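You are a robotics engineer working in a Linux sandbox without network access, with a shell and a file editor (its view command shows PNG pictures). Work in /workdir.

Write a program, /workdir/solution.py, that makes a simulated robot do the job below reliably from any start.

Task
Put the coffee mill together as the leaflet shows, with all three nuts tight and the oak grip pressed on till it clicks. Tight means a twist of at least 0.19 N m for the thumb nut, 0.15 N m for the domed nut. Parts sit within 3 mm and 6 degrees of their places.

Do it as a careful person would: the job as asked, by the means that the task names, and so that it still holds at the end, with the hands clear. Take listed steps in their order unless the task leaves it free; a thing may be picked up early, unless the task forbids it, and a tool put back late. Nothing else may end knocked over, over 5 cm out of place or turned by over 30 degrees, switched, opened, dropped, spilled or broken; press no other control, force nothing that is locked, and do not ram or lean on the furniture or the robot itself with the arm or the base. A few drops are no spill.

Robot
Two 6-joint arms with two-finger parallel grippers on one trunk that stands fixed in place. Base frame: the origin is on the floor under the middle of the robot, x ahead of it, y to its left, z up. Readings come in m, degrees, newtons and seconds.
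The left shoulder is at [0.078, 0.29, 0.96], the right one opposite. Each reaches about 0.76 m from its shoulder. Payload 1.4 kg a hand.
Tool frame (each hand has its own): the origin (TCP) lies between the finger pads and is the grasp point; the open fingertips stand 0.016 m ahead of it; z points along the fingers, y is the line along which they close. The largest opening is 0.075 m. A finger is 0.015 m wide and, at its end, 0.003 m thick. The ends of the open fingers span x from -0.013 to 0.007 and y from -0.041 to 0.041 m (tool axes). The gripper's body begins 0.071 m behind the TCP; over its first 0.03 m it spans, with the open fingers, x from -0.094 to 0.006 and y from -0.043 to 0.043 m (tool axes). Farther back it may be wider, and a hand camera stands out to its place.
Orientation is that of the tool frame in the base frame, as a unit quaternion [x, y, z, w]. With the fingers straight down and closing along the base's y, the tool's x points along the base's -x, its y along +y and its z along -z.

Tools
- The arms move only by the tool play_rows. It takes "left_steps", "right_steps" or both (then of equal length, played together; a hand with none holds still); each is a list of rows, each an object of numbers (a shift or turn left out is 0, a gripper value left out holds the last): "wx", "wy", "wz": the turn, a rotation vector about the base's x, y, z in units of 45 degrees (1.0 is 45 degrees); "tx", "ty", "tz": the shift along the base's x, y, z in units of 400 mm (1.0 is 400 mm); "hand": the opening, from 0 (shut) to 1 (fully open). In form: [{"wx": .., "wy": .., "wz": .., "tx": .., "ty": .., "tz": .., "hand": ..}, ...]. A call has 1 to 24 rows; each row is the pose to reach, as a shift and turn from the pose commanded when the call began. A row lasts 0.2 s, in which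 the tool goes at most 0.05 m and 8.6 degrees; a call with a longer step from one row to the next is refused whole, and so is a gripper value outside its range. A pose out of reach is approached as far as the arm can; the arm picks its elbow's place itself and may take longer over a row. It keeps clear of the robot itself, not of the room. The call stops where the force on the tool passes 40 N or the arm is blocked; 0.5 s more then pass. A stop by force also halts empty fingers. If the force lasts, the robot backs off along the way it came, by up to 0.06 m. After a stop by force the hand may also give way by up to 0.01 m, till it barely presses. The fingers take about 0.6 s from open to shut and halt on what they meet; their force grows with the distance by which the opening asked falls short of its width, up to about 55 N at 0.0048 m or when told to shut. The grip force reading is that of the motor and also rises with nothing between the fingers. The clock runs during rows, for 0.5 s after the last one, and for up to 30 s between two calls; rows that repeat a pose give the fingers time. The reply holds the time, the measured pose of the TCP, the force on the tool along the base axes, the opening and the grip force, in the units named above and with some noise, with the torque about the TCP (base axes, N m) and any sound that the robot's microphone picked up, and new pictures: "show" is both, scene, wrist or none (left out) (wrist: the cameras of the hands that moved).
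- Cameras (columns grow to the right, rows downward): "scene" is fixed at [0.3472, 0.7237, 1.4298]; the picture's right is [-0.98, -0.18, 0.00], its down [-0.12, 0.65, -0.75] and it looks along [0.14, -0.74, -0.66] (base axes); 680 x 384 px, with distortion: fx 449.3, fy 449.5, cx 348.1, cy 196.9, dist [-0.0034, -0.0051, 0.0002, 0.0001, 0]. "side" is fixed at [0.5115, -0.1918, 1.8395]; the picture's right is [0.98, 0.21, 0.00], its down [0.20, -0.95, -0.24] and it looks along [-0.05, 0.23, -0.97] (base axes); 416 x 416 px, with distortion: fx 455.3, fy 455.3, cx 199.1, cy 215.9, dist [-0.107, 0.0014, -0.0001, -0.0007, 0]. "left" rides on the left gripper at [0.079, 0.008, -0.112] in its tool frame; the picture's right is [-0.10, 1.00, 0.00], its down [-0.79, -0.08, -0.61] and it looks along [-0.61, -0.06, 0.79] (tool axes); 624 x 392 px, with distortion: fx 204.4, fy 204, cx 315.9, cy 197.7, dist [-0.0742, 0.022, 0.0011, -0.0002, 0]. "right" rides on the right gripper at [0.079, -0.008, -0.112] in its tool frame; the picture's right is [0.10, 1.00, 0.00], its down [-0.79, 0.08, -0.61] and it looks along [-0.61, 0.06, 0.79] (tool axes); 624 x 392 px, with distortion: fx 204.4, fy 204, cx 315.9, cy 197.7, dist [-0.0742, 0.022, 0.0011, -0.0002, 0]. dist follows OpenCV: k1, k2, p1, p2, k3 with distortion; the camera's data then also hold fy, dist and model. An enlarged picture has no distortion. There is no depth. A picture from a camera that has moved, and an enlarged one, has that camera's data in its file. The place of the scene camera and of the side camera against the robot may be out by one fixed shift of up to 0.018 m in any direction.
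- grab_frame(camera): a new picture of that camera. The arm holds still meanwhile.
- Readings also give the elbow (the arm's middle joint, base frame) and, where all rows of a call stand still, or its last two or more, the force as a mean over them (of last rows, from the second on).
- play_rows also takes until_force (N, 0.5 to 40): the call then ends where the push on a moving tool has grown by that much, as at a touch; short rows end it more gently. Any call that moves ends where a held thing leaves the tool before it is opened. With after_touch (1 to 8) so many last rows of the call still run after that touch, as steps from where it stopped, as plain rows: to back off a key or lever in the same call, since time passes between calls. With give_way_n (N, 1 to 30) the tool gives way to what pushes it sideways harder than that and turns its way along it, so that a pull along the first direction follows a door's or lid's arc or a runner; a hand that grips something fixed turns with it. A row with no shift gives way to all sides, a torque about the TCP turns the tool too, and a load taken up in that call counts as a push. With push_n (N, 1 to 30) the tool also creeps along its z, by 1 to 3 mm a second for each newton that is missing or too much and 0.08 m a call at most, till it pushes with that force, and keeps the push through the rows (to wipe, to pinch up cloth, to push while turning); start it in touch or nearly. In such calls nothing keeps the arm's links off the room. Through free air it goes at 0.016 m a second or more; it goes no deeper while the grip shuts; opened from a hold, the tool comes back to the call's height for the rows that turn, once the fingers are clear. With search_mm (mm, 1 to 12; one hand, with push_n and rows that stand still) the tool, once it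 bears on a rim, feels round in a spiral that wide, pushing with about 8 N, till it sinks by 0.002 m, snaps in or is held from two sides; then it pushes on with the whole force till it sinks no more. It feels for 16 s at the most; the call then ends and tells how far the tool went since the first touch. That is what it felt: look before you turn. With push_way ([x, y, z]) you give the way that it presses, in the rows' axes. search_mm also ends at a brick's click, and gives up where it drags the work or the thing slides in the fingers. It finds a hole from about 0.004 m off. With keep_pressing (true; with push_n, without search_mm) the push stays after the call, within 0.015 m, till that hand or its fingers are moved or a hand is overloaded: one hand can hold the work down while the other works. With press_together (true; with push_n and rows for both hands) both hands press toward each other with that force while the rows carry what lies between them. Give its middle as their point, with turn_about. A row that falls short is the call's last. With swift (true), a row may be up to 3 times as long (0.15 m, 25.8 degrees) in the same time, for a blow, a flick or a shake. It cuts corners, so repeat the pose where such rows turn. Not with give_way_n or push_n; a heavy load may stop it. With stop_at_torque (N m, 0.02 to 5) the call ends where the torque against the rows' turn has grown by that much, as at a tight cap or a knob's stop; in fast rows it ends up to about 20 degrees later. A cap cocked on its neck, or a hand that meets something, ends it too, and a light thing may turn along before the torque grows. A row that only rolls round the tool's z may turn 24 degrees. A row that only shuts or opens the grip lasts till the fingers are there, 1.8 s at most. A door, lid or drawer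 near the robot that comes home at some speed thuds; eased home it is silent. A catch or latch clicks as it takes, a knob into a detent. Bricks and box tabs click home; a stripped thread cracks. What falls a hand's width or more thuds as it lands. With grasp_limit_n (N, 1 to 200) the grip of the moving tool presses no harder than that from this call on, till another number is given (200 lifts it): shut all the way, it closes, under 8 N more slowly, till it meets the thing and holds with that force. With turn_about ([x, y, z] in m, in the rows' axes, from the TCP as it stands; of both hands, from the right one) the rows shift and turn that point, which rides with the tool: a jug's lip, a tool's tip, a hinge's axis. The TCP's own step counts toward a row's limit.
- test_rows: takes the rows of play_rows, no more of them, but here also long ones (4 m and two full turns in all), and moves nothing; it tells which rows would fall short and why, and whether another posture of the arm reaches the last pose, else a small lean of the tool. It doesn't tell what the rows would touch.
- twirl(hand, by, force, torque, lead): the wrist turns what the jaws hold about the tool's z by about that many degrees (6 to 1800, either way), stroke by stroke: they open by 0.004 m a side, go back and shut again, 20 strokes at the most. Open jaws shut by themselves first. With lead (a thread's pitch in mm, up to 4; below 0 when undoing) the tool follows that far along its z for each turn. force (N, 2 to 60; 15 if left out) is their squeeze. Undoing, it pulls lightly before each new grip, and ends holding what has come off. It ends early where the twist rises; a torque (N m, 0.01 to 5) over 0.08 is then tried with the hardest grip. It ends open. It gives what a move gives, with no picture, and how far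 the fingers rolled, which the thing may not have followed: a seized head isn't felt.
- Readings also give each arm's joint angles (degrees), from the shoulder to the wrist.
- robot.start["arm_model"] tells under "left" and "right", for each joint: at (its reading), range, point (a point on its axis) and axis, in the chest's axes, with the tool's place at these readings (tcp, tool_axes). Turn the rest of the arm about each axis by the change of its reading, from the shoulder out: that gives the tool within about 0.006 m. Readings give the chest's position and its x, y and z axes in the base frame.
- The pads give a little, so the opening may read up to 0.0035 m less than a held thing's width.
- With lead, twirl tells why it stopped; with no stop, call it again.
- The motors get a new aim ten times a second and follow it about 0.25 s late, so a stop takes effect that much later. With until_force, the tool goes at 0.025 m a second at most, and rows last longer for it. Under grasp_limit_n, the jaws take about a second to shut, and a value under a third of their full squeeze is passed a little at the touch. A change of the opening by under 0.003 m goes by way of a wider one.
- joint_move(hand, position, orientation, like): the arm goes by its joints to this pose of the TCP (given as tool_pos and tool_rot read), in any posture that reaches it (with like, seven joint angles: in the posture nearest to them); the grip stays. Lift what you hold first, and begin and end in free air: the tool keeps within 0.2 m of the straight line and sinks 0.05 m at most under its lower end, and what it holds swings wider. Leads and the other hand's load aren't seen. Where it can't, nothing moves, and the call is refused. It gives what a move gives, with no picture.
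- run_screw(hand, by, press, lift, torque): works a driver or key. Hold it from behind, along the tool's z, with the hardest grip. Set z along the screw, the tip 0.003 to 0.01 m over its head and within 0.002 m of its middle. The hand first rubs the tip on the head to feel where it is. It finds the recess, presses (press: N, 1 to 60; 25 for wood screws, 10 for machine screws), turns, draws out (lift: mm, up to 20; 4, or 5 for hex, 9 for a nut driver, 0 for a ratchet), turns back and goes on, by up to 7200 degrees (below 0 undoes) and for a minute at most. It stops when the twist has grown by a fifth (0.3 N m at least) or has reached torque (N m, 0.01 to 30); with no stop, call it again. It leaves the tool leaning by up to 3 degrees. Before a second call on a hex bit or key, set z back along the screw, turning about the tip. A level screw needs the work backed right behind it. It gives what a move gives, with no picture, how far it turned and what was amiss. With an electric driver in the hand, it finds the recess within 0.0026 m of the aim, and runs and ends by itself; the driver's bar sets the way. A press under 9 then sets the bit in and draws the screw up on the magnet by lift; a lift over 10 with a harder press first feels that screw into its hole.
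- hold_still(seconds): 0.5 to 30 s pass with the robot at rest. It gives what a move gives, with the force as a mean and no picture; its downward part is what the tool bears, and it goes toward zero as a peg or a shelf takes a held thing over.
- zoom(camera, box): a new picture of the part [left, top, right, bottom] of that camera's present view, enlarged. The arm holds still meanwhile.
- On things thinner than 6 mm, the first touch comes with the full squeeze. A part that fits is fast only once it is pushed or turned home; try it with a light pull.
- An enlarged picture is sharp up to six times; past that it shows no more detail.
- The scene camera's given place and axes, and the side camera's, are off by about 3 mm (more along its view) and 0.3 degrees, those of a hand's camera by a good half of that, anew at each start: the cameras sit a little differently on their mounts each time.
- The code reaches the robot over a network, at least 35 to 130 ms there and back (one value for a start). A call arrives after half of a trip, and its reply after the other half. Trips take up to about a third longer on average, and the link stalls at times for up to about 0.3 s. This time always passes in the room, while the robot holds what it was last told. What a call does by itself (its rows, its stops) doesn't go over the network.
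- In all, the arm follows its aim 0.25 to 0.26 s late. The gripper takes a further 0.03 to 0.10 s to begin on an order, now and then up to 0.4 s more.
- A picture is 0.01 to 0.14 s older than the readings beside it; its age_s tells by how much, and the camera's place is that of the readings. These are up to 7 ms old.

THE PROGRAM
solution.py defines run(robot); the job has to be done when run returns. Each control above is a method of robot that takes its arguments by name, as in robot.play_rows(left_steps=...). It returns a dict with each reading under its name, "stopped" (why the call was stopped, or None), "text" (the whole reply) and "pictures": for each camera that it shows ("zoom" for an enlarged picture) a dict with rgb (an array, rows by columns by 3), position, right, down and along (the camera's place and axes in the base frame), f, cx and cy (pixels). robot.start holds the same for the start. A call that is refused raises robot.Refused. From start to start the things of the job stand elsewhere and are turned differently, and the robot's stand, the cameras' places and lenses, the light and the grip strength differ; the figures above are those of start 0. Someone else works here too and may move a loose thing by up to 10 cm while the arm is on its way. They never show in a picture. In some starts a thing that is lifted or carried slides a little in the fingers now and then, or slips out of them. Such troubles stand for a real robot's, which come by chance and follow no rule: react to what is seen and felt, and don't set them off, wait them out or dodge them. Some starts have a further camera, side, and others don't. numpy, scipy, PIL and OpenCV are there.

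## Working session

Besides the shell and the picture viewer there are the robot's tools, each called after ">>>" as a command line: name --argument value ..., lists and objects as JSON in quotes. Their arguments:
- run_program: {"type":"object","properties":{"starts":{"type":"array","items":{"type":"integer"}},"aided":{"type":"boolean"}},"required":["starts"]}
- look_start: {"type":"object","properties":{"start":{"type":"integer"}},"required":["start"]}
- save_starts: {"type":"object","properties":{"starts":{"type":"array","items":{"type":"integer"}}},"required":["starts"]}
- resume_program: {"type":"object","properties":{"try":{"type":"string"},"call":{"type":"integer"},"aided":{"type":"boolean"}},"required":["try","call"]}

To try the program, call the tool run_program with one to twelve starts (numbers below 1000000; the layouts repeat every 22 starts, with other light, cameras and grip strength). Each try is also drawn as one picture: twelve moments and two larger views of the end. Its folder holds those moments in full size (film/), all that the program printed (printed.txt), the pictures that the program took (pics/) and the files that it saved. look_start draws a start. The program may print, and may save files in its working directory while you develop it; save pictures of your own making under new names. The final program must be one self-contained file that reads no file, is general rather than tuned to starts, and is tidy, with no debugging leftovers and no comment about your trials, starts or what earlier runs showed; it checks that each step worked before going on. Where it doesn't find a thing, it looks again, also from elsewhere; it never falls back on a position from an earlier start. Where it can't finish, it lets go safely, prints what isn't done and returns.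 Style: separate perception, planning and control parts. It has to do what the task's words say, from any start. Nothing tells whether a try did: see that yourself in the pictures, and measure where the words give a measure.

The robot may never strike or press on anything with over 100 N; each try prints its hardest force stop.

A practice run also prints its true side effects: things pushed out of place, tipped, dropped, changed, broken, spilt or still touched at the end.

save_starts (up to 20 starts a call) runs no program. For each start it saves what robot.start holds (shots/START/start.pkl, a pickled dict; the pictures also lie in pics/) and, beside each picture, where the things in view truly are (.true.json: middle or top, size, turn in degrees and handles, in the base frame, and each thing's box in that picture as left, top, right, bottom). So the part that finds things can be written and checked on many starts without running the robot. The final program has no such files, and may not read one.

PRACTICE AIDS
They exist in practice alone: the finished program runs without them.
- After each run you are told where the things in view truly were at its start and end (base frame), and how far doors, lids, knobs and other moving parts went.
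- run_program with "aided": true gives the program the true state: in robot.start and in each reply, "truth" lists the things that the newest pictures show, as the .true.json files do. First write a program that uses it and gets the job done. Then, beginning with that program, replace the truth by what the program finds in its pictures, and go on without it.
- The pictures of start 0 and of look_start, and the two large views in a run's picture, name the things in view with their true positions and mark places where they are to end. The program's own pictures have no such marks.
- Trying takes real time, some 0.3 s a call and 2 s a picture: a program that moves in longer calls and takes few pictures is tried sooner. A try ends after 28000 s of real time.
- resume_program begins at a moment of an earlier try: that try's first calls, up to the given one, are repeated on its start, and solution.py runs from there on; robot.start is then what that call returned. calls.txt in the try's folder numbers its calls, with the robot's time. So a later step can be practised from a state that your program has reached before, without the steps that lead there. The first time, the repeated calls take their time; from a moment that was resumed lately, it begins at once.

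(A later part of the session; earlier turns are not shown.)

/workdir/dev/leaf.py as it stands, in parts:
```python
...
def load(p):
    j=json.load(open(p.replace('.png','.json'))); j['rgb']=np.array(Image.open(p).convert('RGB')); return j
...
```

View /workdir/dev/leaf_scene.png

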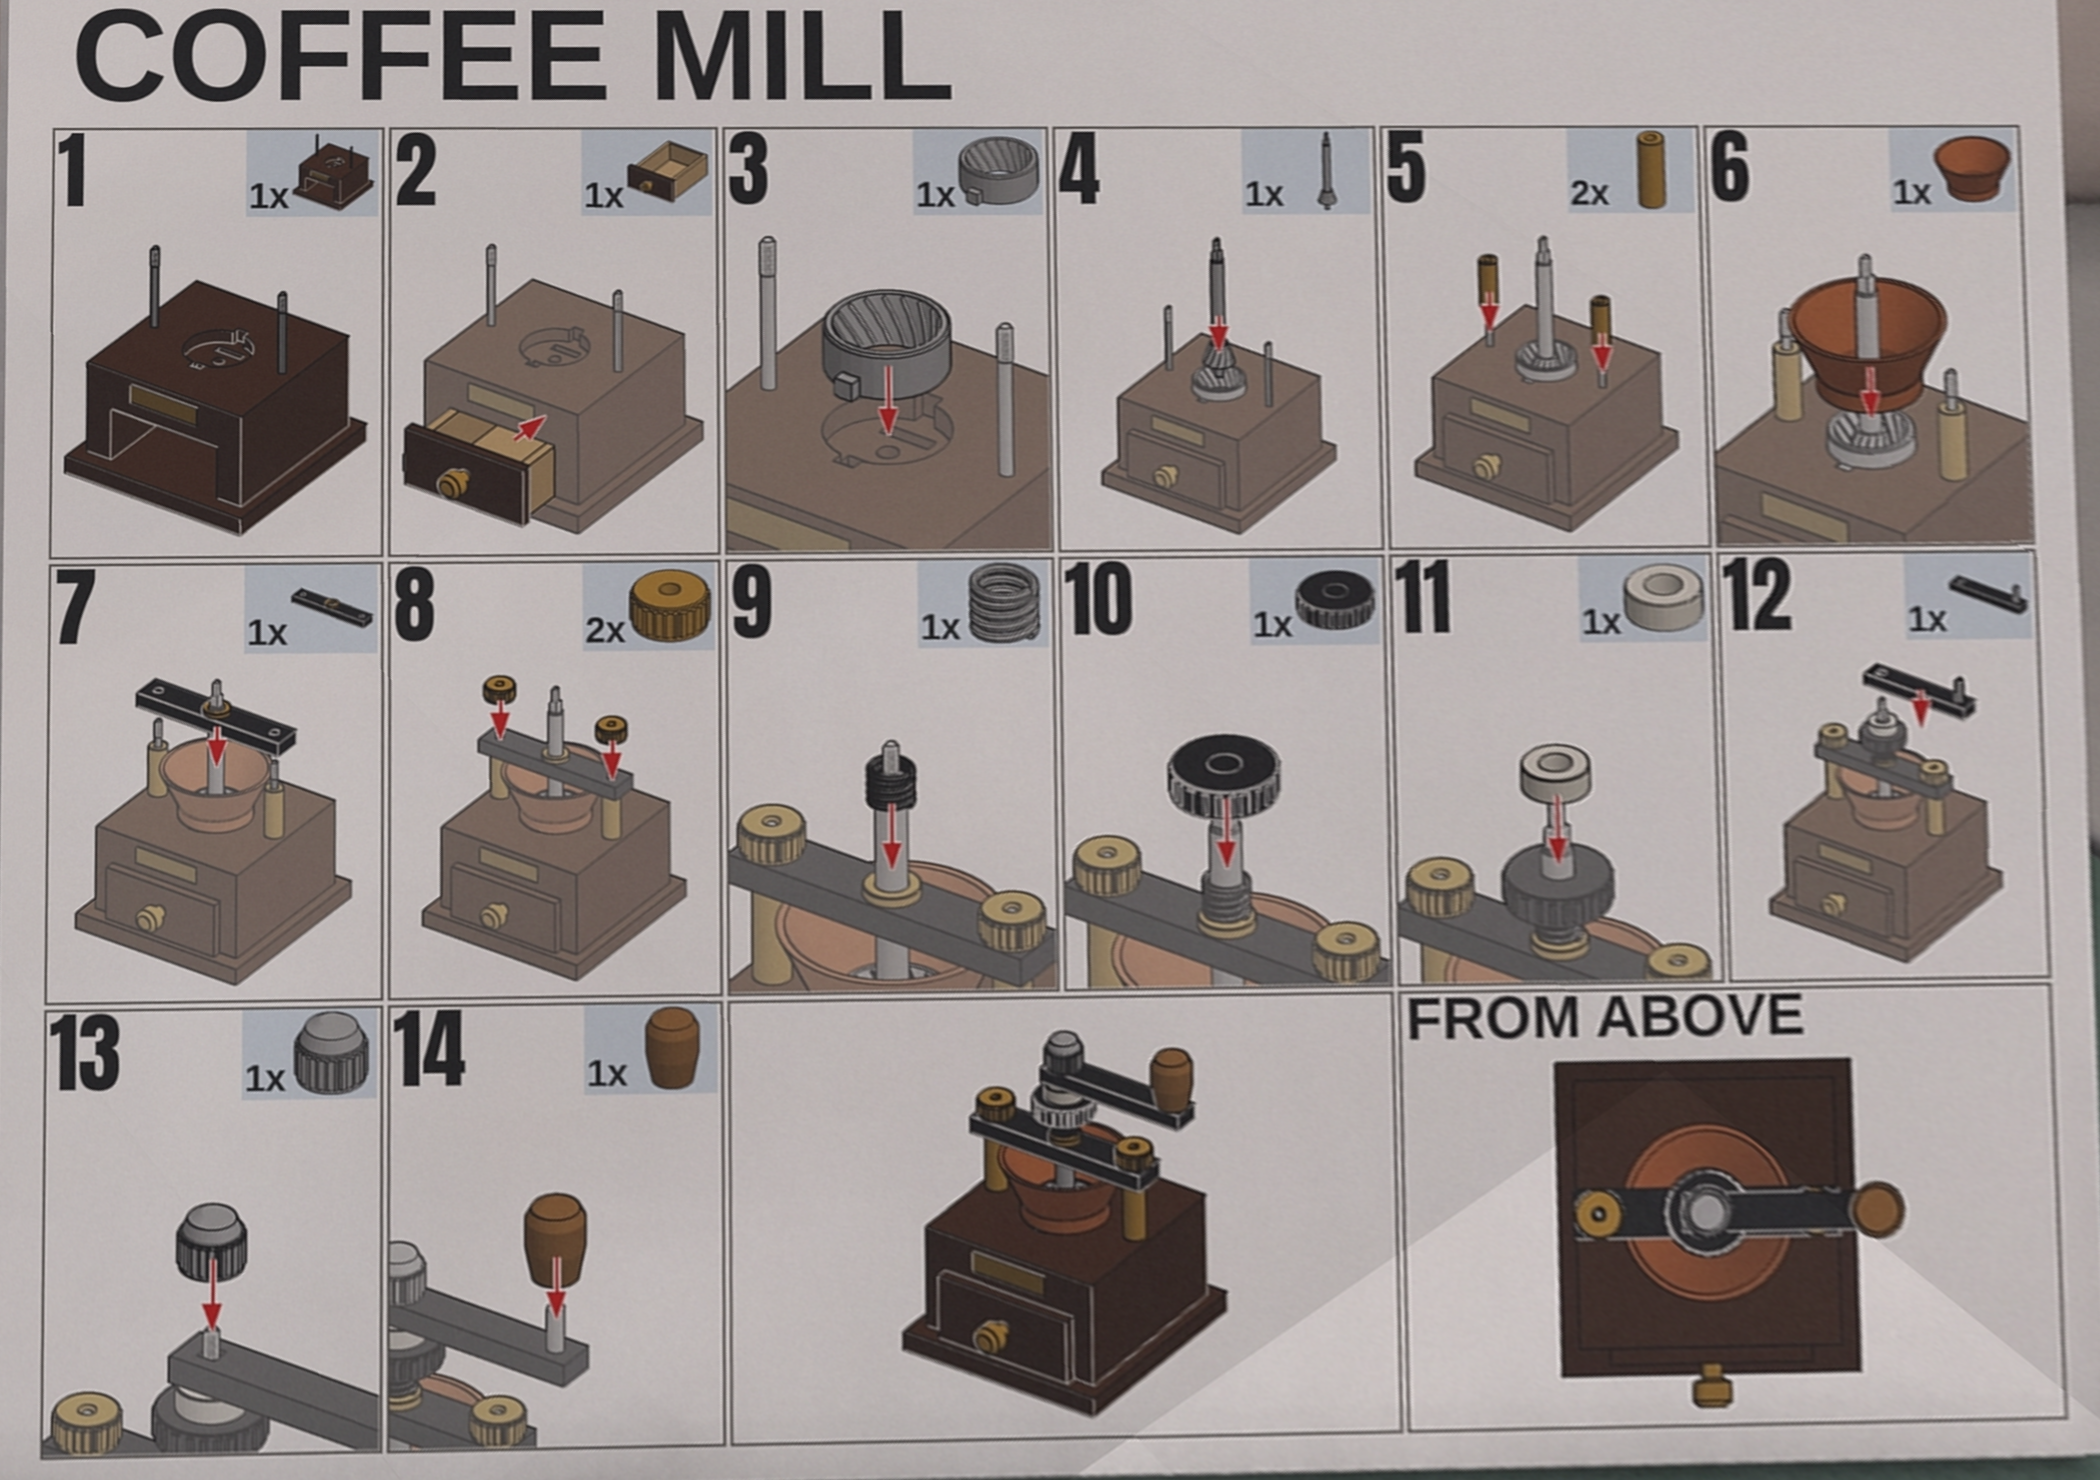

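```bash
cd /workdir; cat > dev/lay.py <<'EOF'
import numpy as np, cv2, json, glob, pickle
from PIL import Image
ims=[];ims2=[]
for s in range(22):
    st=pickle.load(open(f'shots/{s}/start.pkl','rb'))
    P=st['pictures']
    print(s,list(P), 'scene',np.round(P['scene']['position'],3),P['scene']['rgb'].shape,P['scene']['f'], 'side', np.round(P['side']['position'],3) if 'side' in P else None, 'L',st['left_tool_pos'],'R',st['right_tool_pos'],st['chest position'],P['left']['f'],P['left']['rgb'].shape)
    ims.append(cv2.resize(P['scene']['rgb'],(680,384)))
for k in range(2):
    sub=ims[k*12:k*12+12]
    while len(sub)<12: sub.append(np.zeros_like(ims[0]))
    Image.fromarray(np.vstack([np.hstack(sub[i*3:i*3+3]) for i in range(4)])).save(f'dev/lay{k}.png')
for s in range(22):
    T={}
    for f in glob.glob(f'shots/{s}/pics/*.true.json'):
        for t in json.load(open(f))['things']:
            T[(t['name'],tuple(t['centre']))]=t
    print(s,' | '.join(f"{k[0].split()[-1]} {k[1][0]:.2f},{k[1][1]:.2f}"+(f" y{t['yaw']:.0f}" if k[0].split()[-1] in('box','drawer','bridge','crank','burr','spindle') else '')+(f" z{t['foot_top_z'][0]}" if 'box' in k[0] else '') for k,t in sorted(T.items())))
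EOF
python3 dev/lay.py
```

```text
0 ['scene', 'right', 'left', 'side'] scene [0.347 0.724 1.43 ] (384, 680, 3) 449.3 side [ 0.511 -0.192  1.84 ] L [0.2991, 0.145, 1.0086] R [0.261, -0.4627, 1.006] [-0.0002, -0.0001, 0.96] 204.4 (392, 624, 3)
1 ['scene', 'right', 'left', 'side'] scene [0.507 1.15  1.65 ] (384, 680, 3) 519.6 side [0.541 0.207 1.886] L [0.2897, 0.1638, 1.0098] R [0.2755, -0.4419, 1.0075] [0.0, 0.0001, 0.96] 204.4 (392, 624, 3)
2 ['scene', 'right', 'left', 'side'] scene [0.706 0.572 1.681] (384, 680, 3) 440.1 side [0.169 0.42  2.15 ] L [0.2993, 0.1457, 1.0101] R [0.2935, -0.1566, 1.01] [0.0, -0.0001, 0.9603] 204.4 (392, 624, 3)
3 ['scene', 'right', 'left', 'side'] scene [ 0.318 -0.406  1.684] (384, 680, 3) 509.3 side [0.137 0.219 1.84 ] L [0.2611, 0.2965, 1.0074] R [0.3978, -0.2988, 0.8848] [0.0, -0.0001, 0.96] 204.4 (392, 624, 3)
4 ['scene', 'right', 'left', 'side'] scene [ 0.778 -0.392  1.593] (384, 680, 3) 437.2 side [0.183 0.648 1.593] L [0.293, 0.1597, 1.0097] R [0.309, -0.1303, 1.0094] [-0.0001, 0.0, 0.96] 204.4 (392, 624, 3)
5 ['scene', 'right', 'left', 'side'] scene [ 0.47  -0.558  1.592] (384, 680, 3) 519.6 side [ 0.843 -0.018  2.119] L [0.3242, 0.2986, 1.0108] R [0.306, -0.3888, 1.0062] [0.0001, 0.0001, 0.9601] 204.4 (392, 624, 3)
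6 ['scene', 'right', 'left', 'side'] scene [ 0.836 -0.587  1.924] (384, 680, 3) 519.6 side [ 0.24  -0.23   1.748] L [0.2932, 0.1583, 1.0085] R [0.3048, -0.1377, 1.0089] [-0.0001, 0.0001, 0.96] 204.4 (392, 624, 3)
7 ['scene', 'right', 'left', 'side'] scene [-0.103  0.17   1.608] (384, 680, 3) 491.1 side [ 0.675 -0.062  1.827] L [0.3061, 0.2987, 1.0074] R [0.3063, -0.4282, 1.0085] [-0.0002, 0.0001, 0.96] 204.4 (392, 624, 3)
8 ['scene', 'right', 'left', 'side'] scene [ 0.858 -0.29   1.674] (384, 680, 3) 381.6 side [0.277 0.089 1.863] L [0.3002, 0.146, 1.0092] R [0.2468, -0.1173, 1.0303] [-0.0, 0.0002, 0.9602] 204.4 (392, 624, 3)
9 ['scene', 'right', 'left', 'side'] scene [ 0.205 -0.547  1.697] (384, 680, 3) 369.1 side [0.782 0.082 1.819] L [0.3002, 0.1472, 1.0086] R [0.2678, -0.4538, 1.0044] [-0.0001, -0.0, 0.96] 204.4 (392, 624, 3)
10 ['scene', 'right', 'left', 'side'] scene [-0.021  0.981  1.616] (384, 680, 3) 519.6 side [ 0.604 -0.007  1.813] L [0.2995, 0.1448, 1.0085] R [0.3039, -0.1383, 1.0083] [0.0001, -0.0, 0.96] 204.4 (392, 624, 3)
11 ['scene', 'right', 'left', 'side'] scene [ 0.88  -0.243  1.6  ] (384, 680, 3) 436.6 side [0.302 0.1   1.775] L [0.3005, 0.1444, 1.0095] R [0.3012, -0.1512, 1.0124] [-0.0, -0.0001, 0.9599] 204.4 (392, 624, 3)
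12 ['scene', 'right', 'left', 'side'] scene [ 0.601 -0.602  1.409] (384, 680, 3) 397.1 side [ 0.456 -0.088  1.775] L [0.3223, 0.2261, 1.0093] R [0.2652, -0.0657, 1.0091] [0.0, 0.0001, 0.96] 204.4 (392, 624, 3)
13 ['scene', 'right', 'left', 'side'] scene [ 0.572 -0.572  1.456] (384, 680, 3) 468.3 side [0.339 0.201 1.797] L [0.2923, 0.1584, 1.0086] R [0.2595, -0.086, 1.0086] [-0.0, 0.0001, 0.9598] 204.4 (392, 624, 3)
14 ['scene', 'right', 'left', 'side'] scene [ 0.249 -0.573  1.684] (384, 680, 3) 519.6 side [-0.005 -0.086  2.142] L [0.2536, 0.0982, 1.0088] R [0.2633, -0.459, 1.006] [0.0, 0.0, 0.96] 204.4 (392, 624, 3)
15 ['scene', 'right', 'left', 'side'] scene [0.028 0.696 1.414] (384, 680, 3) 477.5 side [0.707 0.216 1.754] L [0.2952, 0.1553, 1.0086] R [0.3053, -0.1388, 1.0089] [-0.0, 0.0001, 0.9601] 204.4 (392, 624, 3)
16 ['scene', 'right', 'left', 'side'] scene [0.408 0.59  1.658] (384, 680, 3) 457.6 side [0.512 0.249 2.154] L [0.2682, 0.4535, 1.0061] R [0.2895, -0.165, 1.0092] [-0.0001, -0.0, 0.9599] 204.4 (392, 624, 3)
17 ['scene', 'right', 'left', 'side'] scene [ 0.712 -0.786  1.744] (384, 680, 3) 519.6 side [ 0.537 -0.213  1.755] L [0.2806, 0.1833, 1.0079] R [0.2651, -0.0617, 1.0085] [0.0001, 0.0001, 0.9602] 204.4 (392, 624, 3)
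18 ['scene', 'right', 'left', 'side'] scene [0.238 0.599 1.636] (384, 680, 3) 437.0 side [0.766 0.132 2.128] L [0.2697, 0.4506, 1.0073] R [0.3079, -0.1302, 1.0084] [0.0, 0.0001, 0.9602] 204.4 (392, 624, 3)
19 ['scene', 'right', 'left', 'side'] scene [ 0.466 -0.62   1.558] (384, 680, 3) 519.6 side [0.008 0.146 2.137] L [0.2948, 0.1521, 1.0084] R [0.2628, -0.0848, 1.0309] [-0.0001, -0.0, 0.9603] 204.4 (392, 624, 3)
20 ['scene', 'right', 'left', 'side'] scene [ 0.303 -0.55   1.686] (384, 680, 3) 517.9 side [ 0.208 -0.232  2.201] L [0.3048, 0.134, 1.0099] R [0.2588, -0.465, 1.0066] [-0.0001, -0.0001, 0.9601] 204.4 (392, 624, 3)
21 ['scene', 'right', 'left', 'side'] scene [0.073 0.372 1.704] (384, 680, 3) 482.2 side [ 0.067 -0.024  2.197] L [0.3059, 0.2977, 1.0086] R [0.2592, -0.3578, 1.0088] [-0.0001, 0.0001, 0.9599] 204.4 (392, 624, 3)
0 spindle 0.64,-0.08 y-84 | spring 0.41,-0.04 | hopper 0.64,0.33 | nut 0.45,-0.11 | wheel 0.66,0.04 | drawer 0.43,0.30 y-89 | bridge 0.55,-0.10 y-93 | crank 0.41,0.14 y-91 | spacer 0.45,-0.21 | spacer 0.56,0.01 | box 0.53,0.12 y-94 z0.74 | collar 0.50,-0.19 | grip 0.68,0.22 | burr 0.35,0.13 y162 | nut 0.40,0.04 | nut 0.45,-0.16
1 spindle 0.56,-0.04 y-90 | spring 0.39,0.07 | hopper 0.55,0.49 | nut 0.41,0.12 | wheel 0.45,0.03 | drawer 0.36,0.33 y-96 | bridge 0.44,-0.10 y164 | crank 0.32,-0.04 y-77 | spacer 0.42,-0.17 | spacer 0.44,-0.03 | box 0.55,0.18 y95 z0.74 | collar 0.62,-0.13 | grip 0.49,0.31 | burr 0.62,0.38 y53 | nut 0.50,-0.16 | nut 0.66,0.01
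2 spindle 0.52,-0.14 y-82 | spring 0.32,0.12 | hopper 0.58,0.37 | nut 0.35,-0.06 | wheel 0.43,-0.19 | drawer 0.37,0.25 y-114 | bridge 0.70,-0.17 y-98 | crank 0.33,-0.02 y0 | spacer 0.36,-0.11 | spacer 0.70,0.01 | box 0.49,0.04 y11 z0.74 | collar 0.37,-0.14 | grip 0.49,0.21 | burr 0.61,0.21 y-26 | nut 0.37,-0.23 | nut 0.44,-0.11
3 spindle 0.59,0.21 y-49 | spring 0.36,0.36 | hopper 0.33,0.50 | nut 0.26,0.07 | wheel 0.43,0.02 | drawer 0.22,0.28 y-42 | bridge 0.78,0.16 y42 | crank 0.51,-0.02 y27 | spacer 0.57,0.07 | spacer 0.63,0.11 | box 0.39,0.20 y-50 z0.74 | collar 0.57,-0.06 | grip 0.52,0.12 | burr 0.46,0.37 y-115 | nut 0.46,0.10 | nut 0.59,0.29
4 spindle 0.58,0.06 y-94 | spring 0.34,-0.07 | hopper 0.52,0.39 | nut 0.43,-0.07 | wheel 0.35,0.02 | drawer 0.35,0.29 y-87 | bridge 0.50,-0.17 y-150 | crank 0.51,-0.05 y-106 | spacer 0.44,0.02 | spacer 0.64,0.10 | box 0.45,0.14 y-89 z0.74 | collar 0.29,-0.09 | grip 0.63,0.34 | burr 0.59,0.24 y130 | nut 0.66,-0.04 | nut 0.76,0.06
5 spindle 0.59,0.16 y-53 | spring 0.46,0.12 | hopper 0.28,0.49 | nut 0.53,0.01 | wheel 0.32,0.22 | drawer 0.23,0.31 y-50 | bridge 0.71,-0.04 y77 | crank 0.39,0.41 y60 | spacer 0.39,0.00 | spacer 0.71,0.18 | box 0.48,0.27 y136 z0.74 | collar 0.74,0.23 | grip 0.41,0.18 | burr 0.20,0.14 y-157 | nut 0.45,-0.08 | nut 0.49,-0.05
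6 spindle 0.63,0.01 y-23 | spring 0.59,-0.10 | hopper 0.38,0.30 | nut 0.66,0.17 | wheel 0.50,-0.12 | drawer 0.28,0.14 y-21 | bridge 0.59,-0.21 y31 | crank 0.37,-0.07 y166 | spacer 0.39,0.04 | spacer 0.42,-0.00 | box 0.49,0.09 y-41 z0.74 | collar 0.70,0.08 | grip 0.44,0.21 | burr 0.50,0.27 y-124 | nut 0.29,-0.02 | nut 0.34,0.02
7 spindle 0.51,-0.35 y-90 | spring 0.24,-0.36 | hopper 0.60,0.11 | nut 0.52,-0.52 | wheel 0.32,-0.40 | drawer 0.32,0.01 y-89 | bridge 0.39,-0.38 y-87 | crank 0.35,-0.19 y133 | spacer 0.23,-0.28 | spacer 0.24,-0.46 | box 0.51,-0.21 y-89 z0.74 | collar 0.31,-0.33 | grip 0.63,-0.06 | burr 0.53,-0.04 y-173 | nut 0.34,-0.46 | nut 0.59,-0.37
8 spindle 0.57,-0.09 y-90 | spring 0.55,0.19 | hopper 0.56,0.36 | nut 0.66,-0.13 | wheel 0.73,-0.20 | drawer 0.40,0.28 y-100 | bridge 0.34,-0.04 y-128 | crank 0.32,0.09 y-154 | spacer 0.28,-0.26 | spacer 0.52,-0.13 | box 0.51,0.06 y-90 z0.74 | collar 0.68,-0.05 | grip 0.63,-0.02 | burr 0.47,-0.07 y-79 | nut 0.35,-0.20 | nut 0.48,-0.19
9 spindle 0.59,-0.09 y-77 | spring 0.65,0.15 | hopper 0.56,0.36 | nut 0.52,-0.20 | wheel 0.51,-0.07 | drawer 0.36,0.23 y-107 | bridge 0.33,-0.13 y48 | crank 0.36,0.11 y29 | spacer 0.41,-0.13 | spacer 0.50,-0.09 | box 0.51,0.06 y-86 z0.74 | collar 0.43,-0.18 | grip 0.39,0.04 | burr 0.64,0.08 y-155 | nut 0.32,0.03 | nut 0.49,0.20
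10 spindle 0.57,-0.09 y-92 | spring 0.34,-0.00 | hopper 0.53,0.21 | nut 0.36,-0.15 | wheel 0.65,-0.16 | drawer 0.36,0.26 y-83 | bridge 0.40,-0.14 y-87 | crank 0.35,0.09 y136 | spacer 0.31,-0.25 | spacer 0.67,-0.20 | box 0.50,0.04 y-98 z0.74 | collar 0.68,-0.25 | grip 0.66,0.09 | burr 0.55,0.35 y-95 | nut 0.33,-0.07 | nut 0.65,-0.06
11 spindle 0.55,-0.10 y-88 | spring 0.63,-0.02 | hopper 0.64,0.26 | nut 0.38,-0.09 | wheel 0.64,-0.10 | drawer 0.48,0.30 y-86 | bridge 0.45,-0.14 y67 | crank 0.38,0.09 y103 | spacer 0.38,-0.27 | spacer 0.55,-0.28 | box 0.53,0.03 y177 z0.74 | collar 0.34,-0.16 | grip 0.38,-0.00 | burr 0.51,0.17 y-155 | nut 0.33,-0.10 | nut 0.33,0.00
12 spindle 0.61,0.06 y-45 | spring 0.39,0.03 | hopper 0.23,0.29 | nut 0.56,0.11 | wheel 0.53,-0.23 | drawer 0.26,0.11 y-44 | bridge 0.58,-0.05 y-71 | crank 0.35,-0.01 y122 | spacer 0.65,0.18 | spacer 0.75,0.05 | box 0.46,0.17 y137 z0.74 | collar 0.73,0.11 | grip 0.43,0.39 | burr 0.57,0.26 y36 | nut 0.45,0.02 | nut 0.53,-0.11
13 spindle 0.60,0.08 y-49 | spring 0.40,0.03 | hopper 0.33,0.39 | nut 0.52,-0.13 | wheel 0.51,0.06 | drawer 0.25,0.25 y-47 | bridge 0.55,-0.06 y-61 | crank 0.29,0.03 y141 | spacer 0.64,0.16 | spacer 0.71,0.09 | box 0.42,0.17 y-44 z0.74 | collar 0.44,-0.06 | grip 0.44,0.01 | burr 0.52,0.26 y50 | nut 0.38,-0.10 | nut 0.57,0.14
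14 spindle 0.56,-0.12 y-93 | spring 0.49,-0.11 | hopper 0.63,0.30 | nut 0.30,0.10 | wheel 0.38,-0.10 | drawer 0.35,0.23 y-88 | bridge 0.43,-0.25 y-172 | crank 0.38,0.09 y94 | spacer 0.35,-0.15 | spacer 0.68,0.02 | box 0.51,0.06 y-90 z0.74 | collar 0.67,-0.16 | grip 0.69,0.21 | burr 0.53,0.26 y-134 | nut 0.28,-0.11 | nut 0.52,-0.05
15 spindle 0.60,-0.09 y-67 | spring 0.43,0.16 | hopper 0.55,0.27 | nut 0.41,-0.16 | wheel 0.40,-0.10 | drawer 0.39,0.27 y-105 | bridge 0.50,-0.09 y-60 | crank 0.30,-0.15 y-92 | spacer 0.36,-0.21 | spacer 0.60,-0.17 | box 0.51,0.06 y-90 z0.74 | collar 0.33,-0.04 | grip 0.62,0.07 | burr 0.67,0.18 y-56 | nut 0.31,0.06 | nut 0.38,-0.04
16 spindle 0.55,-0.11 y-78 | spring 0.33,0.16 | hopper 0.54,0.34 | nut 0.32,-0.18 | wheel 0.69,-0.05 | drawer 0.36,0.27 y-96 | bridge 0.45,-0.13 y-70 | crank 0.36,0.00 y-56 | spacer 0.29,-0.04 | spacer 0.43,-0.27 | box 0.57,0.10 y52 z0.74 | collar 0.43,0.15 | grip 0.65,0.32 | burr 0.52,0.25 y-95 | nut 0.38,-0.21 | nut 0.64,-0.16
17 spindle 0.63,0.06 y-23 | spring 0.62,0.20 | hopper 0.31,0.44 | nut 0.53,-0.16 | wheel 0.40,-0.12 | drawer 0.25,0.21 y-62 | bridge 0.58,-0.06 y13 | crank 0.34,0.02 y135 | spacer 0.33,-0.09 | spacer 0.68,-0.12 | box 0.46,0.12 y-47 z0.74 | collar 0.54,-0.21 | grip 0.38,0.25 | burr 0.40,0.33 y-96 | nut 0.50,-0.03 | nut 0.52,0.24
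18 spindle 0.58,-0.06 y-91 | spring 0.41,-0.16 | hopper 0.62,0.38 | nut 0.41,-0.22 | wheel 0.35,-0.14 | drawer 0.46,0.27 y-108 | bridge 0.48,-0.17 y81 | crank 0.35,-0.03 y-89 | spacer 0.34,-0.22 | spacer 0.70,0.08 | box 0.56,0.07 y-100 z0.74 | collar 0.39,-0.03 | grip 0.44,0.06 | burr 0.68,0.23 y146 | nut 0.33,0.17 | nut 0.72,0.01
19 spindle 0.57,0.08 y-29 | spring 0.47,-0.06 | hopper 0.41,0.36 | nut 0.27,0.00 | wheel 0.64,-0.12 | drawer 0.25,0.24 y-37 | bridge 0.57,-0.02 y-43 | crank 0.30,0.07 y124 | spacer 0.41,-0.07 | spacer 0.70,0.05 | box 0.44,0.15 y-46 z0.74 | collar 0.60,0.22 | grip 0.23,0.05 | burr 0.53,0.28 y115 | nut 0.48,0.05 | nut 0.49,-0.01
20 spindle 0.65,0.05 y-60 | spring 0.47,-0.04 | hopper 0.40,0.30 | nut 0.50,-0.21 | wheel 0.44,-0.14 | drawer 0.22,0.13 y-50 | bridge 0.59,-0.12 y6 | crank 0.53,0.00 y-72 | spacer 0.42,-0.07 | spacer 0.48,-0.17 | box 0.42,0.12 y133 z0.74 | collar 0.58,0.13 | grip 0.50,0.24 | burr 0.29,0.42 y-33 | nut 0.29,0.06 | nut 0.34,-0.07
21 spindle 0.53,-0.37 y-93 | spring 0.25,-0.33 | hopper 0.46,0.13 | nut 0.71,-0.42 | wheel 0.45,-0.46 | drawer 0.31,-0.05 y-80 | bridge 0.36,-0.41 y54 | crank 0.31,-0.17 y177 | spacer 0.37,-0.26 | spacer 0.39,-0.32 | box 0.54,-0.19 y-46 z0.74 | collar 0.40,-0.25 | grip 0.59,-0.38 | burr 0.56,-0.02 y-37 | nut 0.23,-0.23 | nut 0.27,-0.29
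```

View /workdir/dev/lay0.png

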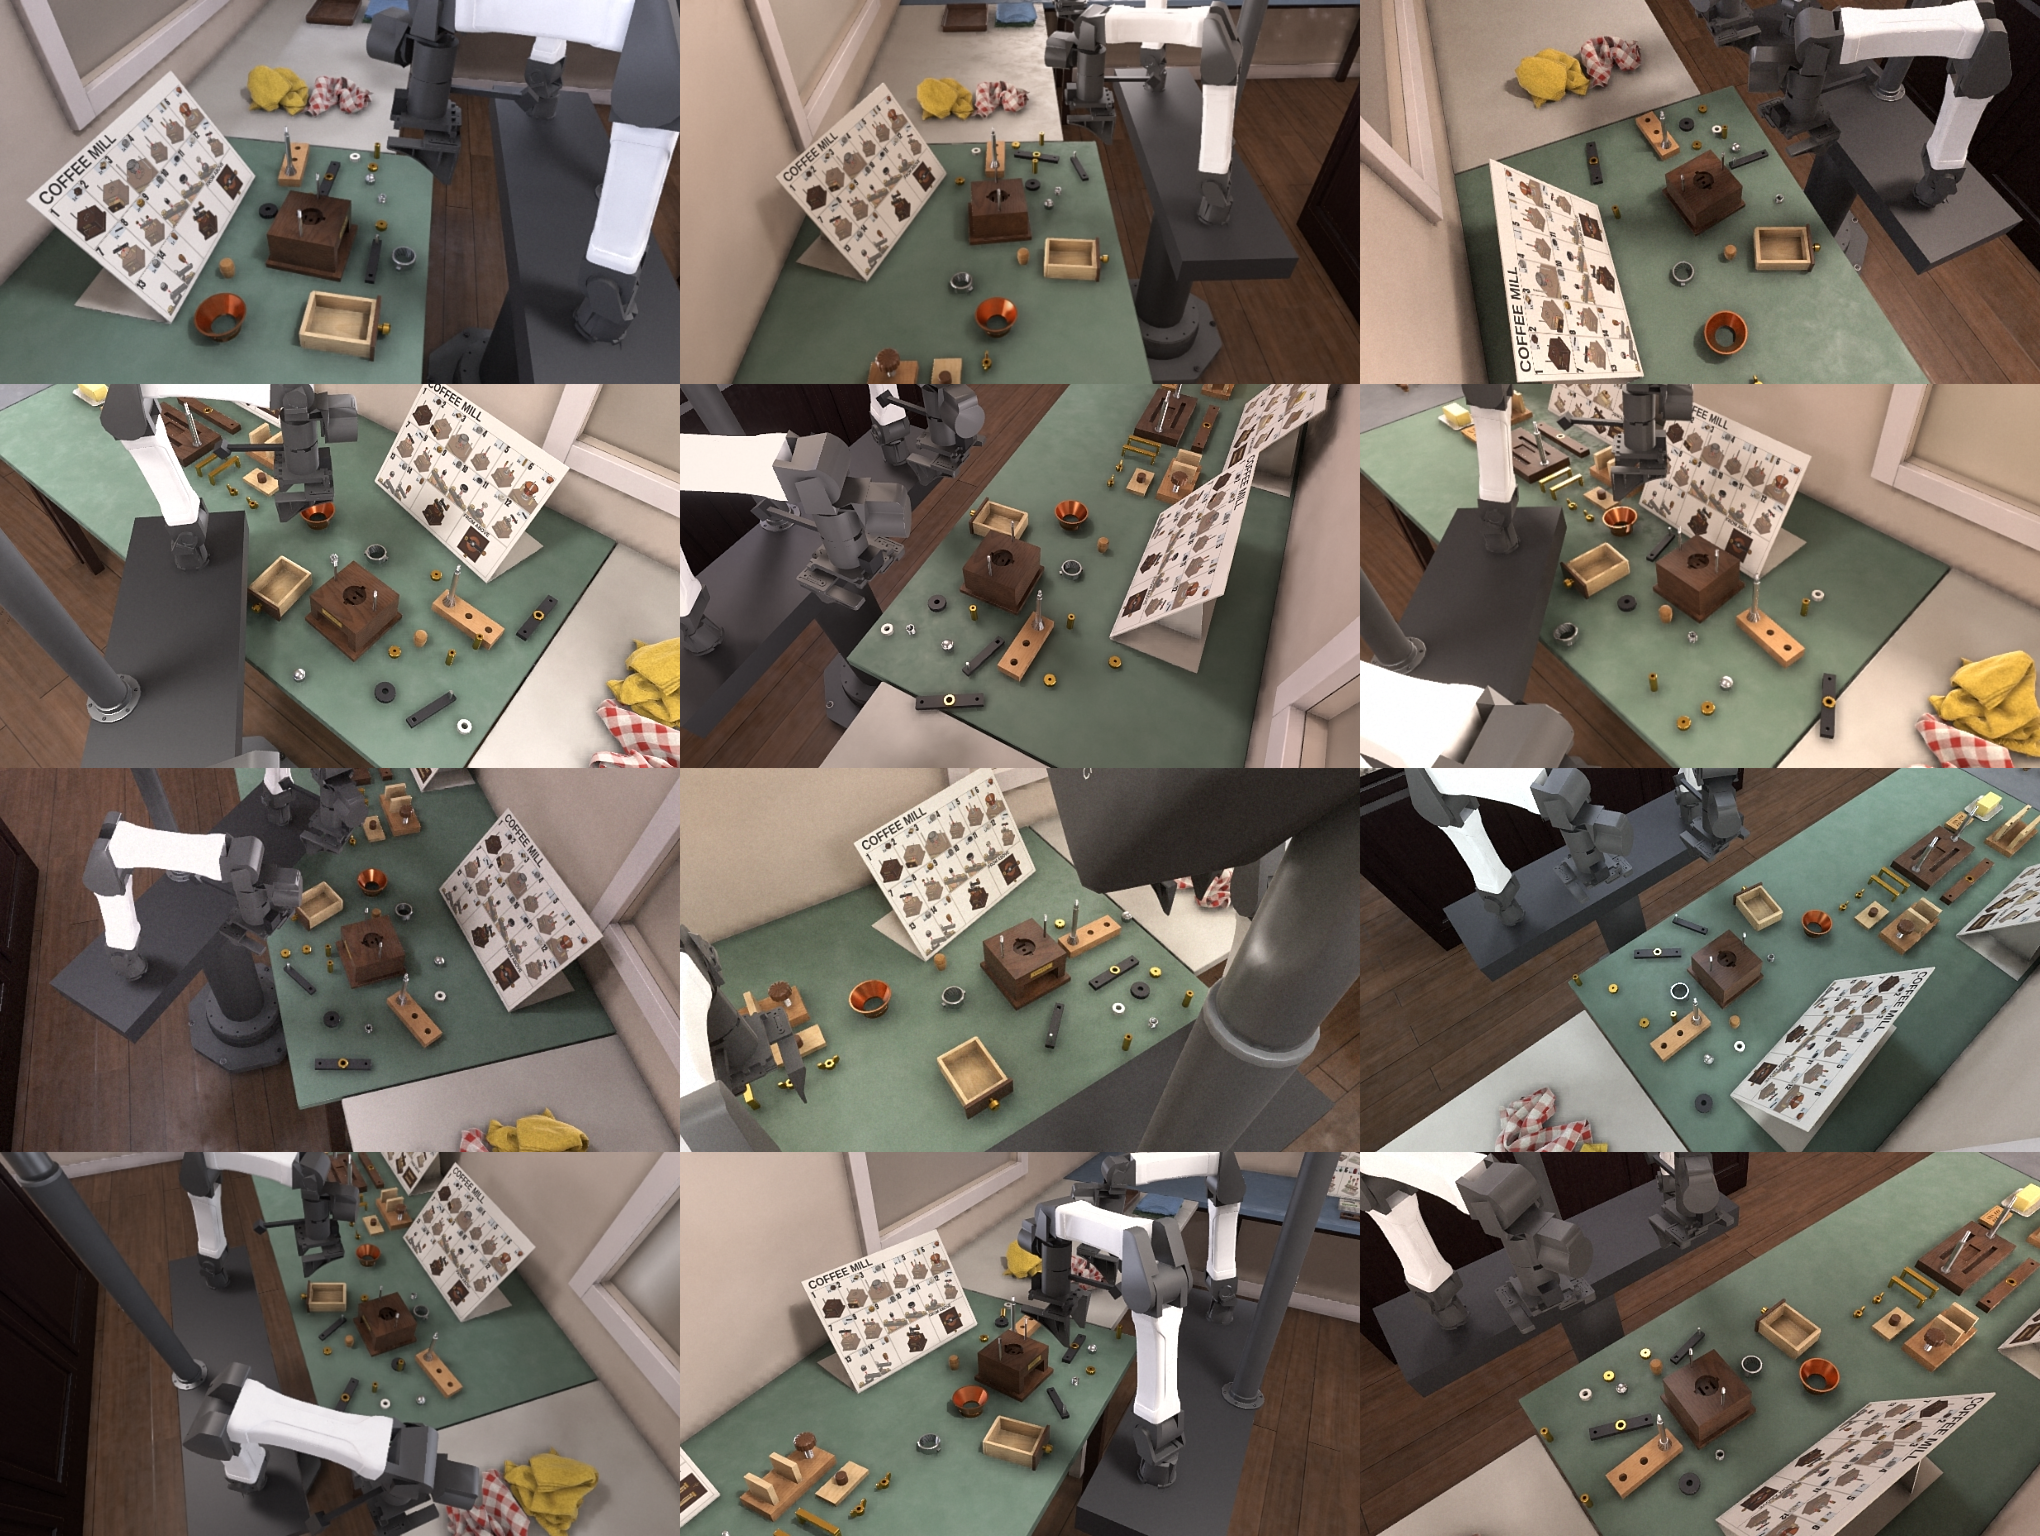

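View /workdir/dev/lay1.png

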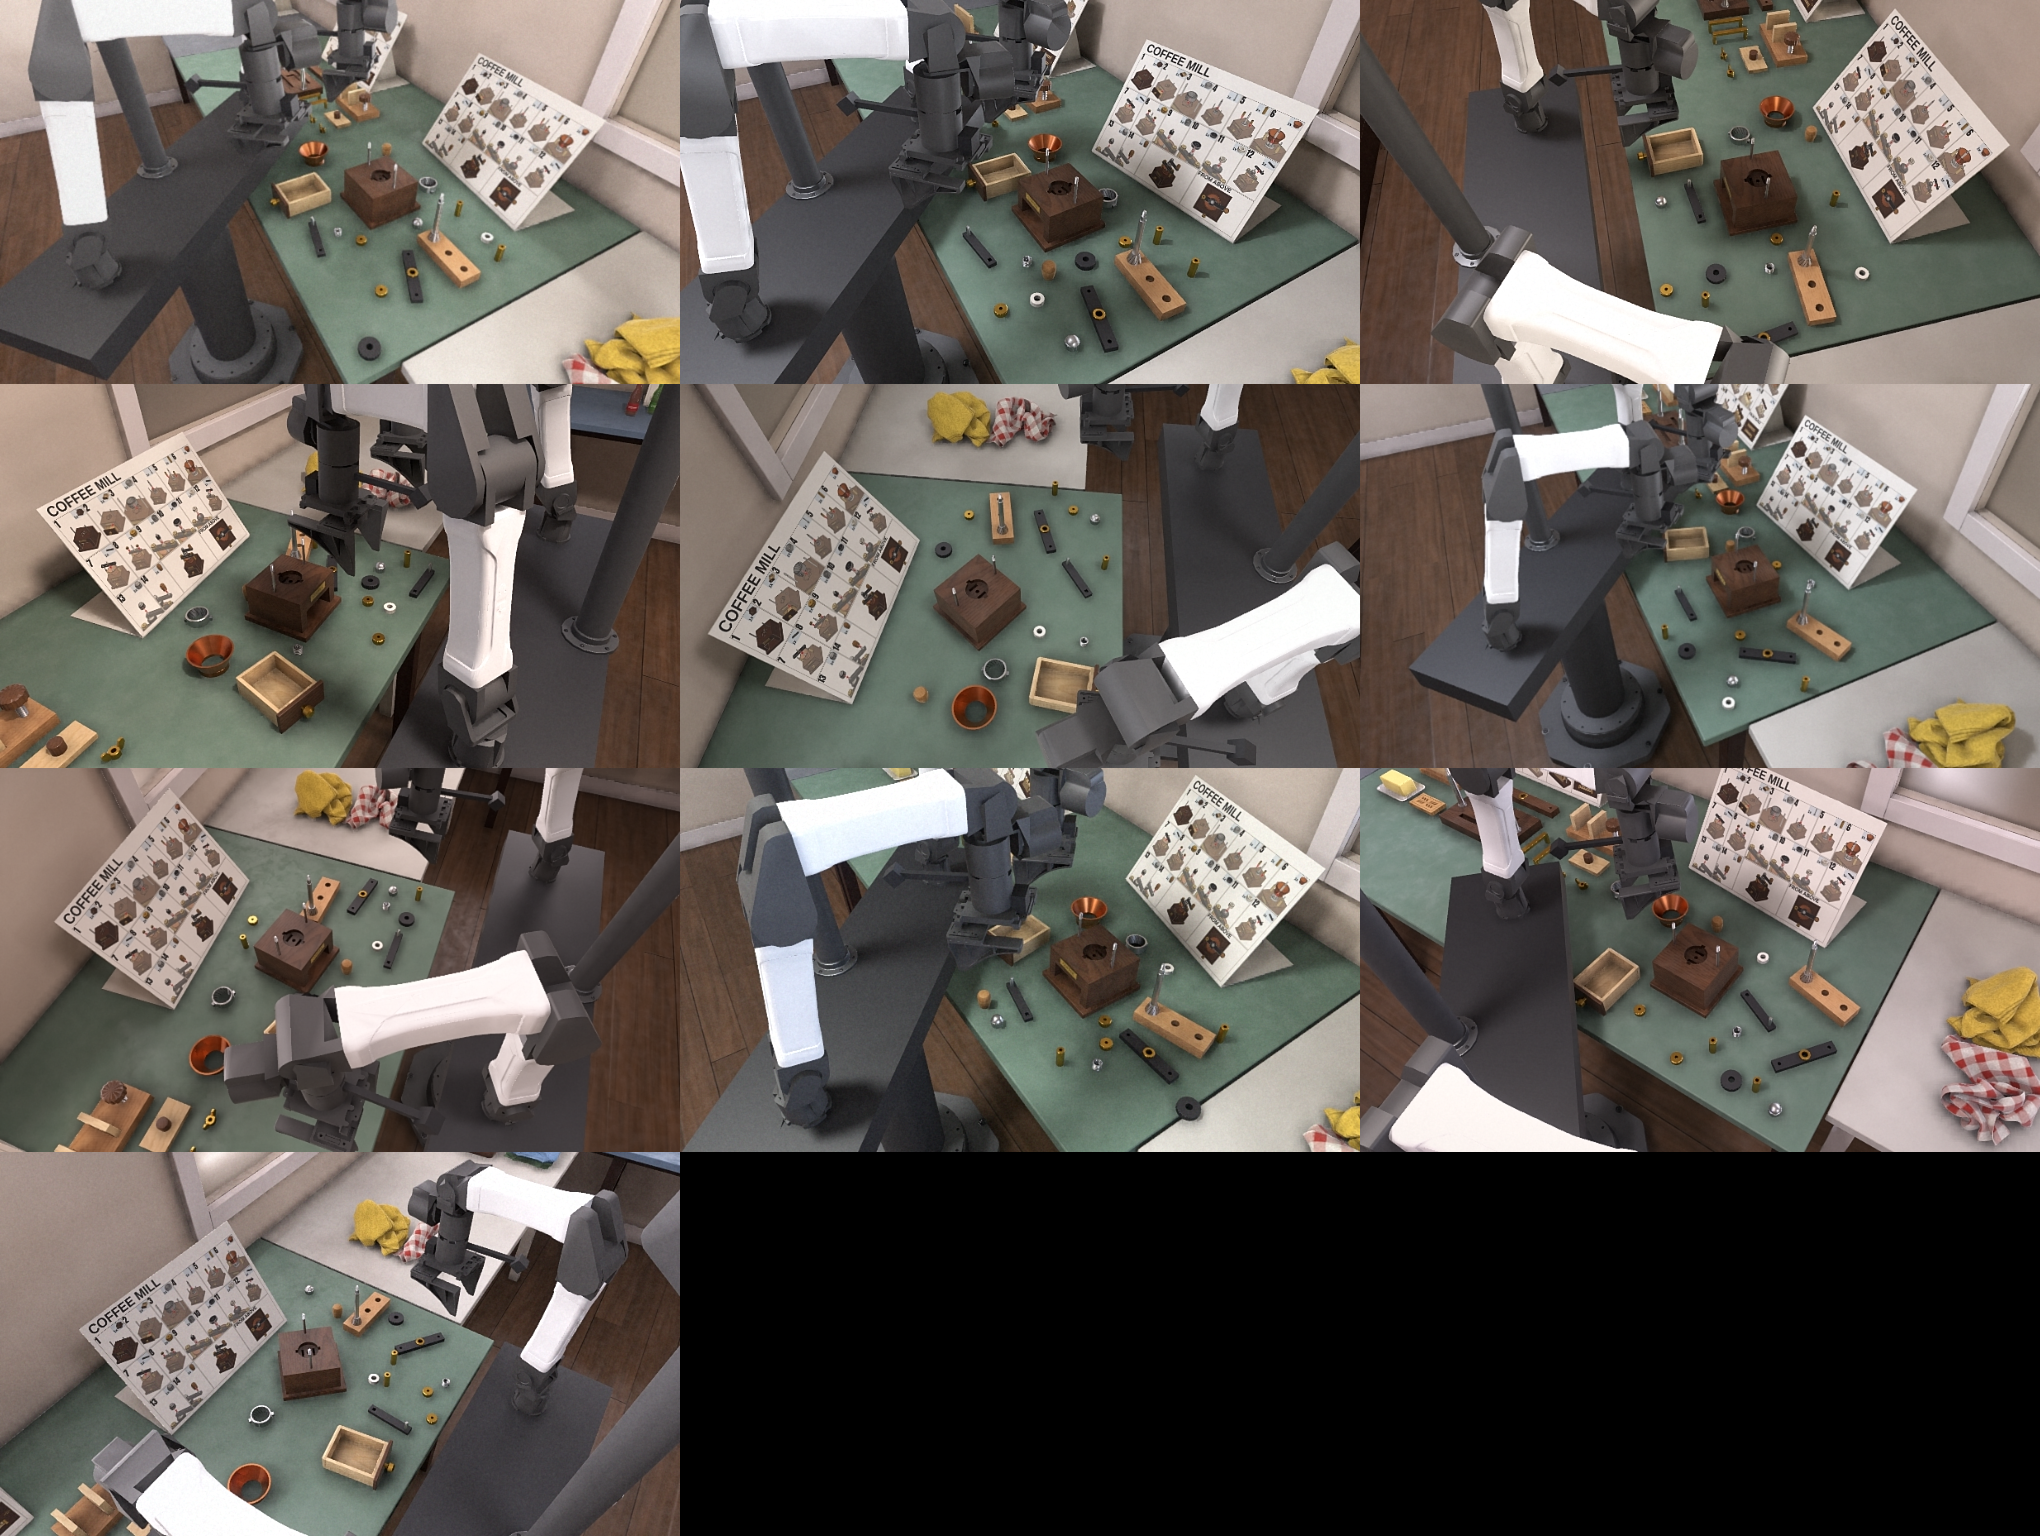

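```bash
cd /workdir; cat > dev/truth.py <<'EOF'
import json,glob,pickle,numpy as np
def things(s):
    T={}
    for f in glob.glob(f'/workdir/shots/{s%22}/pics/*.true.json'):
        for t in json.load(open(f))['things']:
            T[(t['name'],tuple(t['centre']))]=t
    return list(T.values())
def start(s): return pickle.load(open(f'/workdir/shots/{s}/start.pkl','rb'))
EOF
cat > dev/k0.py <<'EOF'
import sys; sys.path.insert(0,'dev')
from truth import *
from scipy.spatial.transform import Rotation as Rot
np.set_printoptions(precision=4,suppress=True,linewidth=160)
st=start(0)
for side in('left','right'):
    m=st['arm_model'][side]
    pts=np.array(m['point']);ax=np.array(m['axis']);at=np.radians(m['at'])
    tcp=np.array(m['tcp']);R=np.array(m['tool_axes']).T
    for i in range(7):
        if i==2: continue
        r=Rot.from_rotvec(-ax[i]/np.linalg.norm(ax[i])*at[i]).as_matrix()
        pts[i+1:]=(pts[i+1:]-pts[i])@r.T+pts[i]; ax[i+1:]=ax[i+1:]@r.T; tcp=r@(tcp-pts[i])+pts[i]; R=r@R
    print(side);print(np.hstack([pts,ax]));print(tcp);print(R)
for s in range(22):
    out=[]
    for t in things(s):
        c=np.array(t['centre'][:2]); d=min(np.hypot(*(c-[.06,.3])),np.hypot(*(c-[.06,-.3])))
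        out.append((d,t['name'].split()[-1]))
        if t['name']=='mill box': b=(c,t['yaw'],np.hypot(*(c-[.06,.3])),np.hypot(*(c-[.06,-.3])))
    out.sort(reverse=True)
    print(s,'box',b[0],b[1],'dL %.2f dR %.2f'%b[2:],' '.join(f'{n}:{d:.3f}' for d,n in out if d>0.52 and n!='box'))
EOF
python3 dev/k0.py
```

```text
left
[[ 0.06    0.3    -0.0409  0.      0.     -1.    ]
 [ 0.08    0.3     0.      0.      1.      0.    ]
 [ 0.08    0.3     0.      0.      0.      0.    ]
 [ 0.08    0.3     0.264   0.      1.     -0.    ]
 [ 0.0201  0.3     0.509   0.      1.      0.    ]
 [-0.0194  0.3     0.583  -1.      0.      0.0001]
 [ 0.0201  0.2647  0.583   0.      1.     -0.    ]]
[0.0641 0.1338 0.583 ]
[[ 1. -0. -0.]
 [-0.  0. -1.]
 [ 0.  1.  0.]]
right
[[ 0.06   -0.3    -0.0409  0.      0.      1.    ]
 [ 0.0799 -0.3    -0.      0.      1.      0.    ]
 [ 0.0799 -0.3    -0.      0.      0.      0.    ]
 [ 0.0801 -0.3     0.264   0.      1.     -0.    ]
 [ 0.0201 -0.2999  0.5089  0.      1.      0.    ]
 [-0.0194 -0.3     0.5829  1.     -0.0001  0.    ]
 [ 0.0201 -0.2648  0.583   0.0001  1.     -0.    ]]
[ 0.0641 -0.1337  0.5829]
[[ 1.     -0.      0.0001]
 [-0.0001 -0.      1.    ]
 [-0.0001 -1.     -0.    ]]
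0 box [0.532 0.122] -94.0 dL 0.50 dR 0.63 wheel:0.651 grip:0.623 spindle:0.616 spacer:0.584 hopper:0.583 bridge:0.527
1 box [0.545 0.177] 95.0 dL 0.50 dR 0.68 nut:0.661 collar:0.581 burr:0.571 spindle:0.563 hopper:0.522
2 box [0.488 0.045] 11.0 dL 0.50 dR 0.55 spacer:0.702 bridge:0.657 burr:0.556 hopper:0.527
3 box [0.386 0.197] -50.0 dL 0.34 dR 0.59 bridge:0.735 spacer:0.605 collar:0.560 spacer:0.557 spindle:0.542 crank:0.531 nut:0.526
4 box [0.451 0.144] -89.0 dL 0.42 dR 0.59 nut:0.743 nut:0.652 spacer:0.618 spindle:0.577 grip:0.570 burr:0.530
5 box [0.479 0.268] 136.0 dL 0.42 dR 0.71 bridge:0.702 collar:0.688 spacer:0.656 nut:0.552 spindle:0.551
6 box [0.494 0.085] -41.0 dL 0.48 dR 0.58 collar:0.680 spindle:0.640 nut:0.609 spring:0.572 bridge:0.537
7 box [ 0.505 -0.213] -89.0 dL 0.68 dR 0.45 grip:0.614 hopper:0.574 nut:0.532 burr:0.532
8 box [0.507 0.06 ] -90.0 dL 0.51 dR 0.57 wheel:0.678 collar:0.673 grip:0.638 nut:0.625 spindle:0.551
9 box [0.51  0.056] -86.0 dL 0.51 dR 0.57 burr:0.623 spring:0.609 spindle:0.574
10 box [0.497 0.045] -98.0 dL 0.51 dR 0.56 nut:0.641 grip:0.632 collar:0.622 spacer:0.618 wheel:0.607 spindle:0.554
11 box [0.525 0.034] 177.0 dL 0.54 dR 0.57 spring:0.636 wheel:0.611 hopper:0.578 spindle:0.530
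12 box [0.457 0.166] 137.0 dL 0.42 dR 0.61 spacer:0.733 collar:0.692 spacer:0.606 spindle:0.599 bridge:0.576 nut:0.539
13 box [0.422 0.17 ] -44.0 dL 0.38 dR 0.59 spacer:0.682 spacer:0.593 spindle:0.581 bridge:0.548 nut:0.540
14 box [0.507 0.06 ] -90.0 dL 0.51 dR 0.57 spacer:0.678 grip:0.639 collar:0.622 hopper:0.571 spindle:0.530 nut:0.529
15 box [0.507 0.06 ] -90.0 dL 0.51 dR 0.57 burr:0.619 grip:0.602 spindle:0.578 spacer:0.552
16 box [0.572 0.102] 52.0 dL 0.55 dR 0.65 wheel:0.675 nut:0.599 grip:0.594 spindle:0.524
17 box [0.458 0.122] -47.0 dL 0.44 dR 0.58 spacer:0.647 spindle:0.620 bridge:0.572 spring:0.568
18 box [0.562 0.074] -100.0 dL 0.55 dR 0.63 nut:0.722 spacer:0.676 burr:0.620 spindle:0.572 hopper:0.564
19 box [0.439 0.154] -46.0 dL 0.41 dR 0.59 spacer:0.689 wheel:0.608 bridge:0.580 spindle:0.554 collar:0.546
20 box [0.423 0.115] 133.0 dL 0.41 dR 0.55 spindle:0.642 bridge:0.558 crank:0.556 collar:0.545
21 box [ 0.542 -0.187] -46.0 dL 0.69 dR 0.50 nut:0.663 burr:0.574 grip:0.541
```

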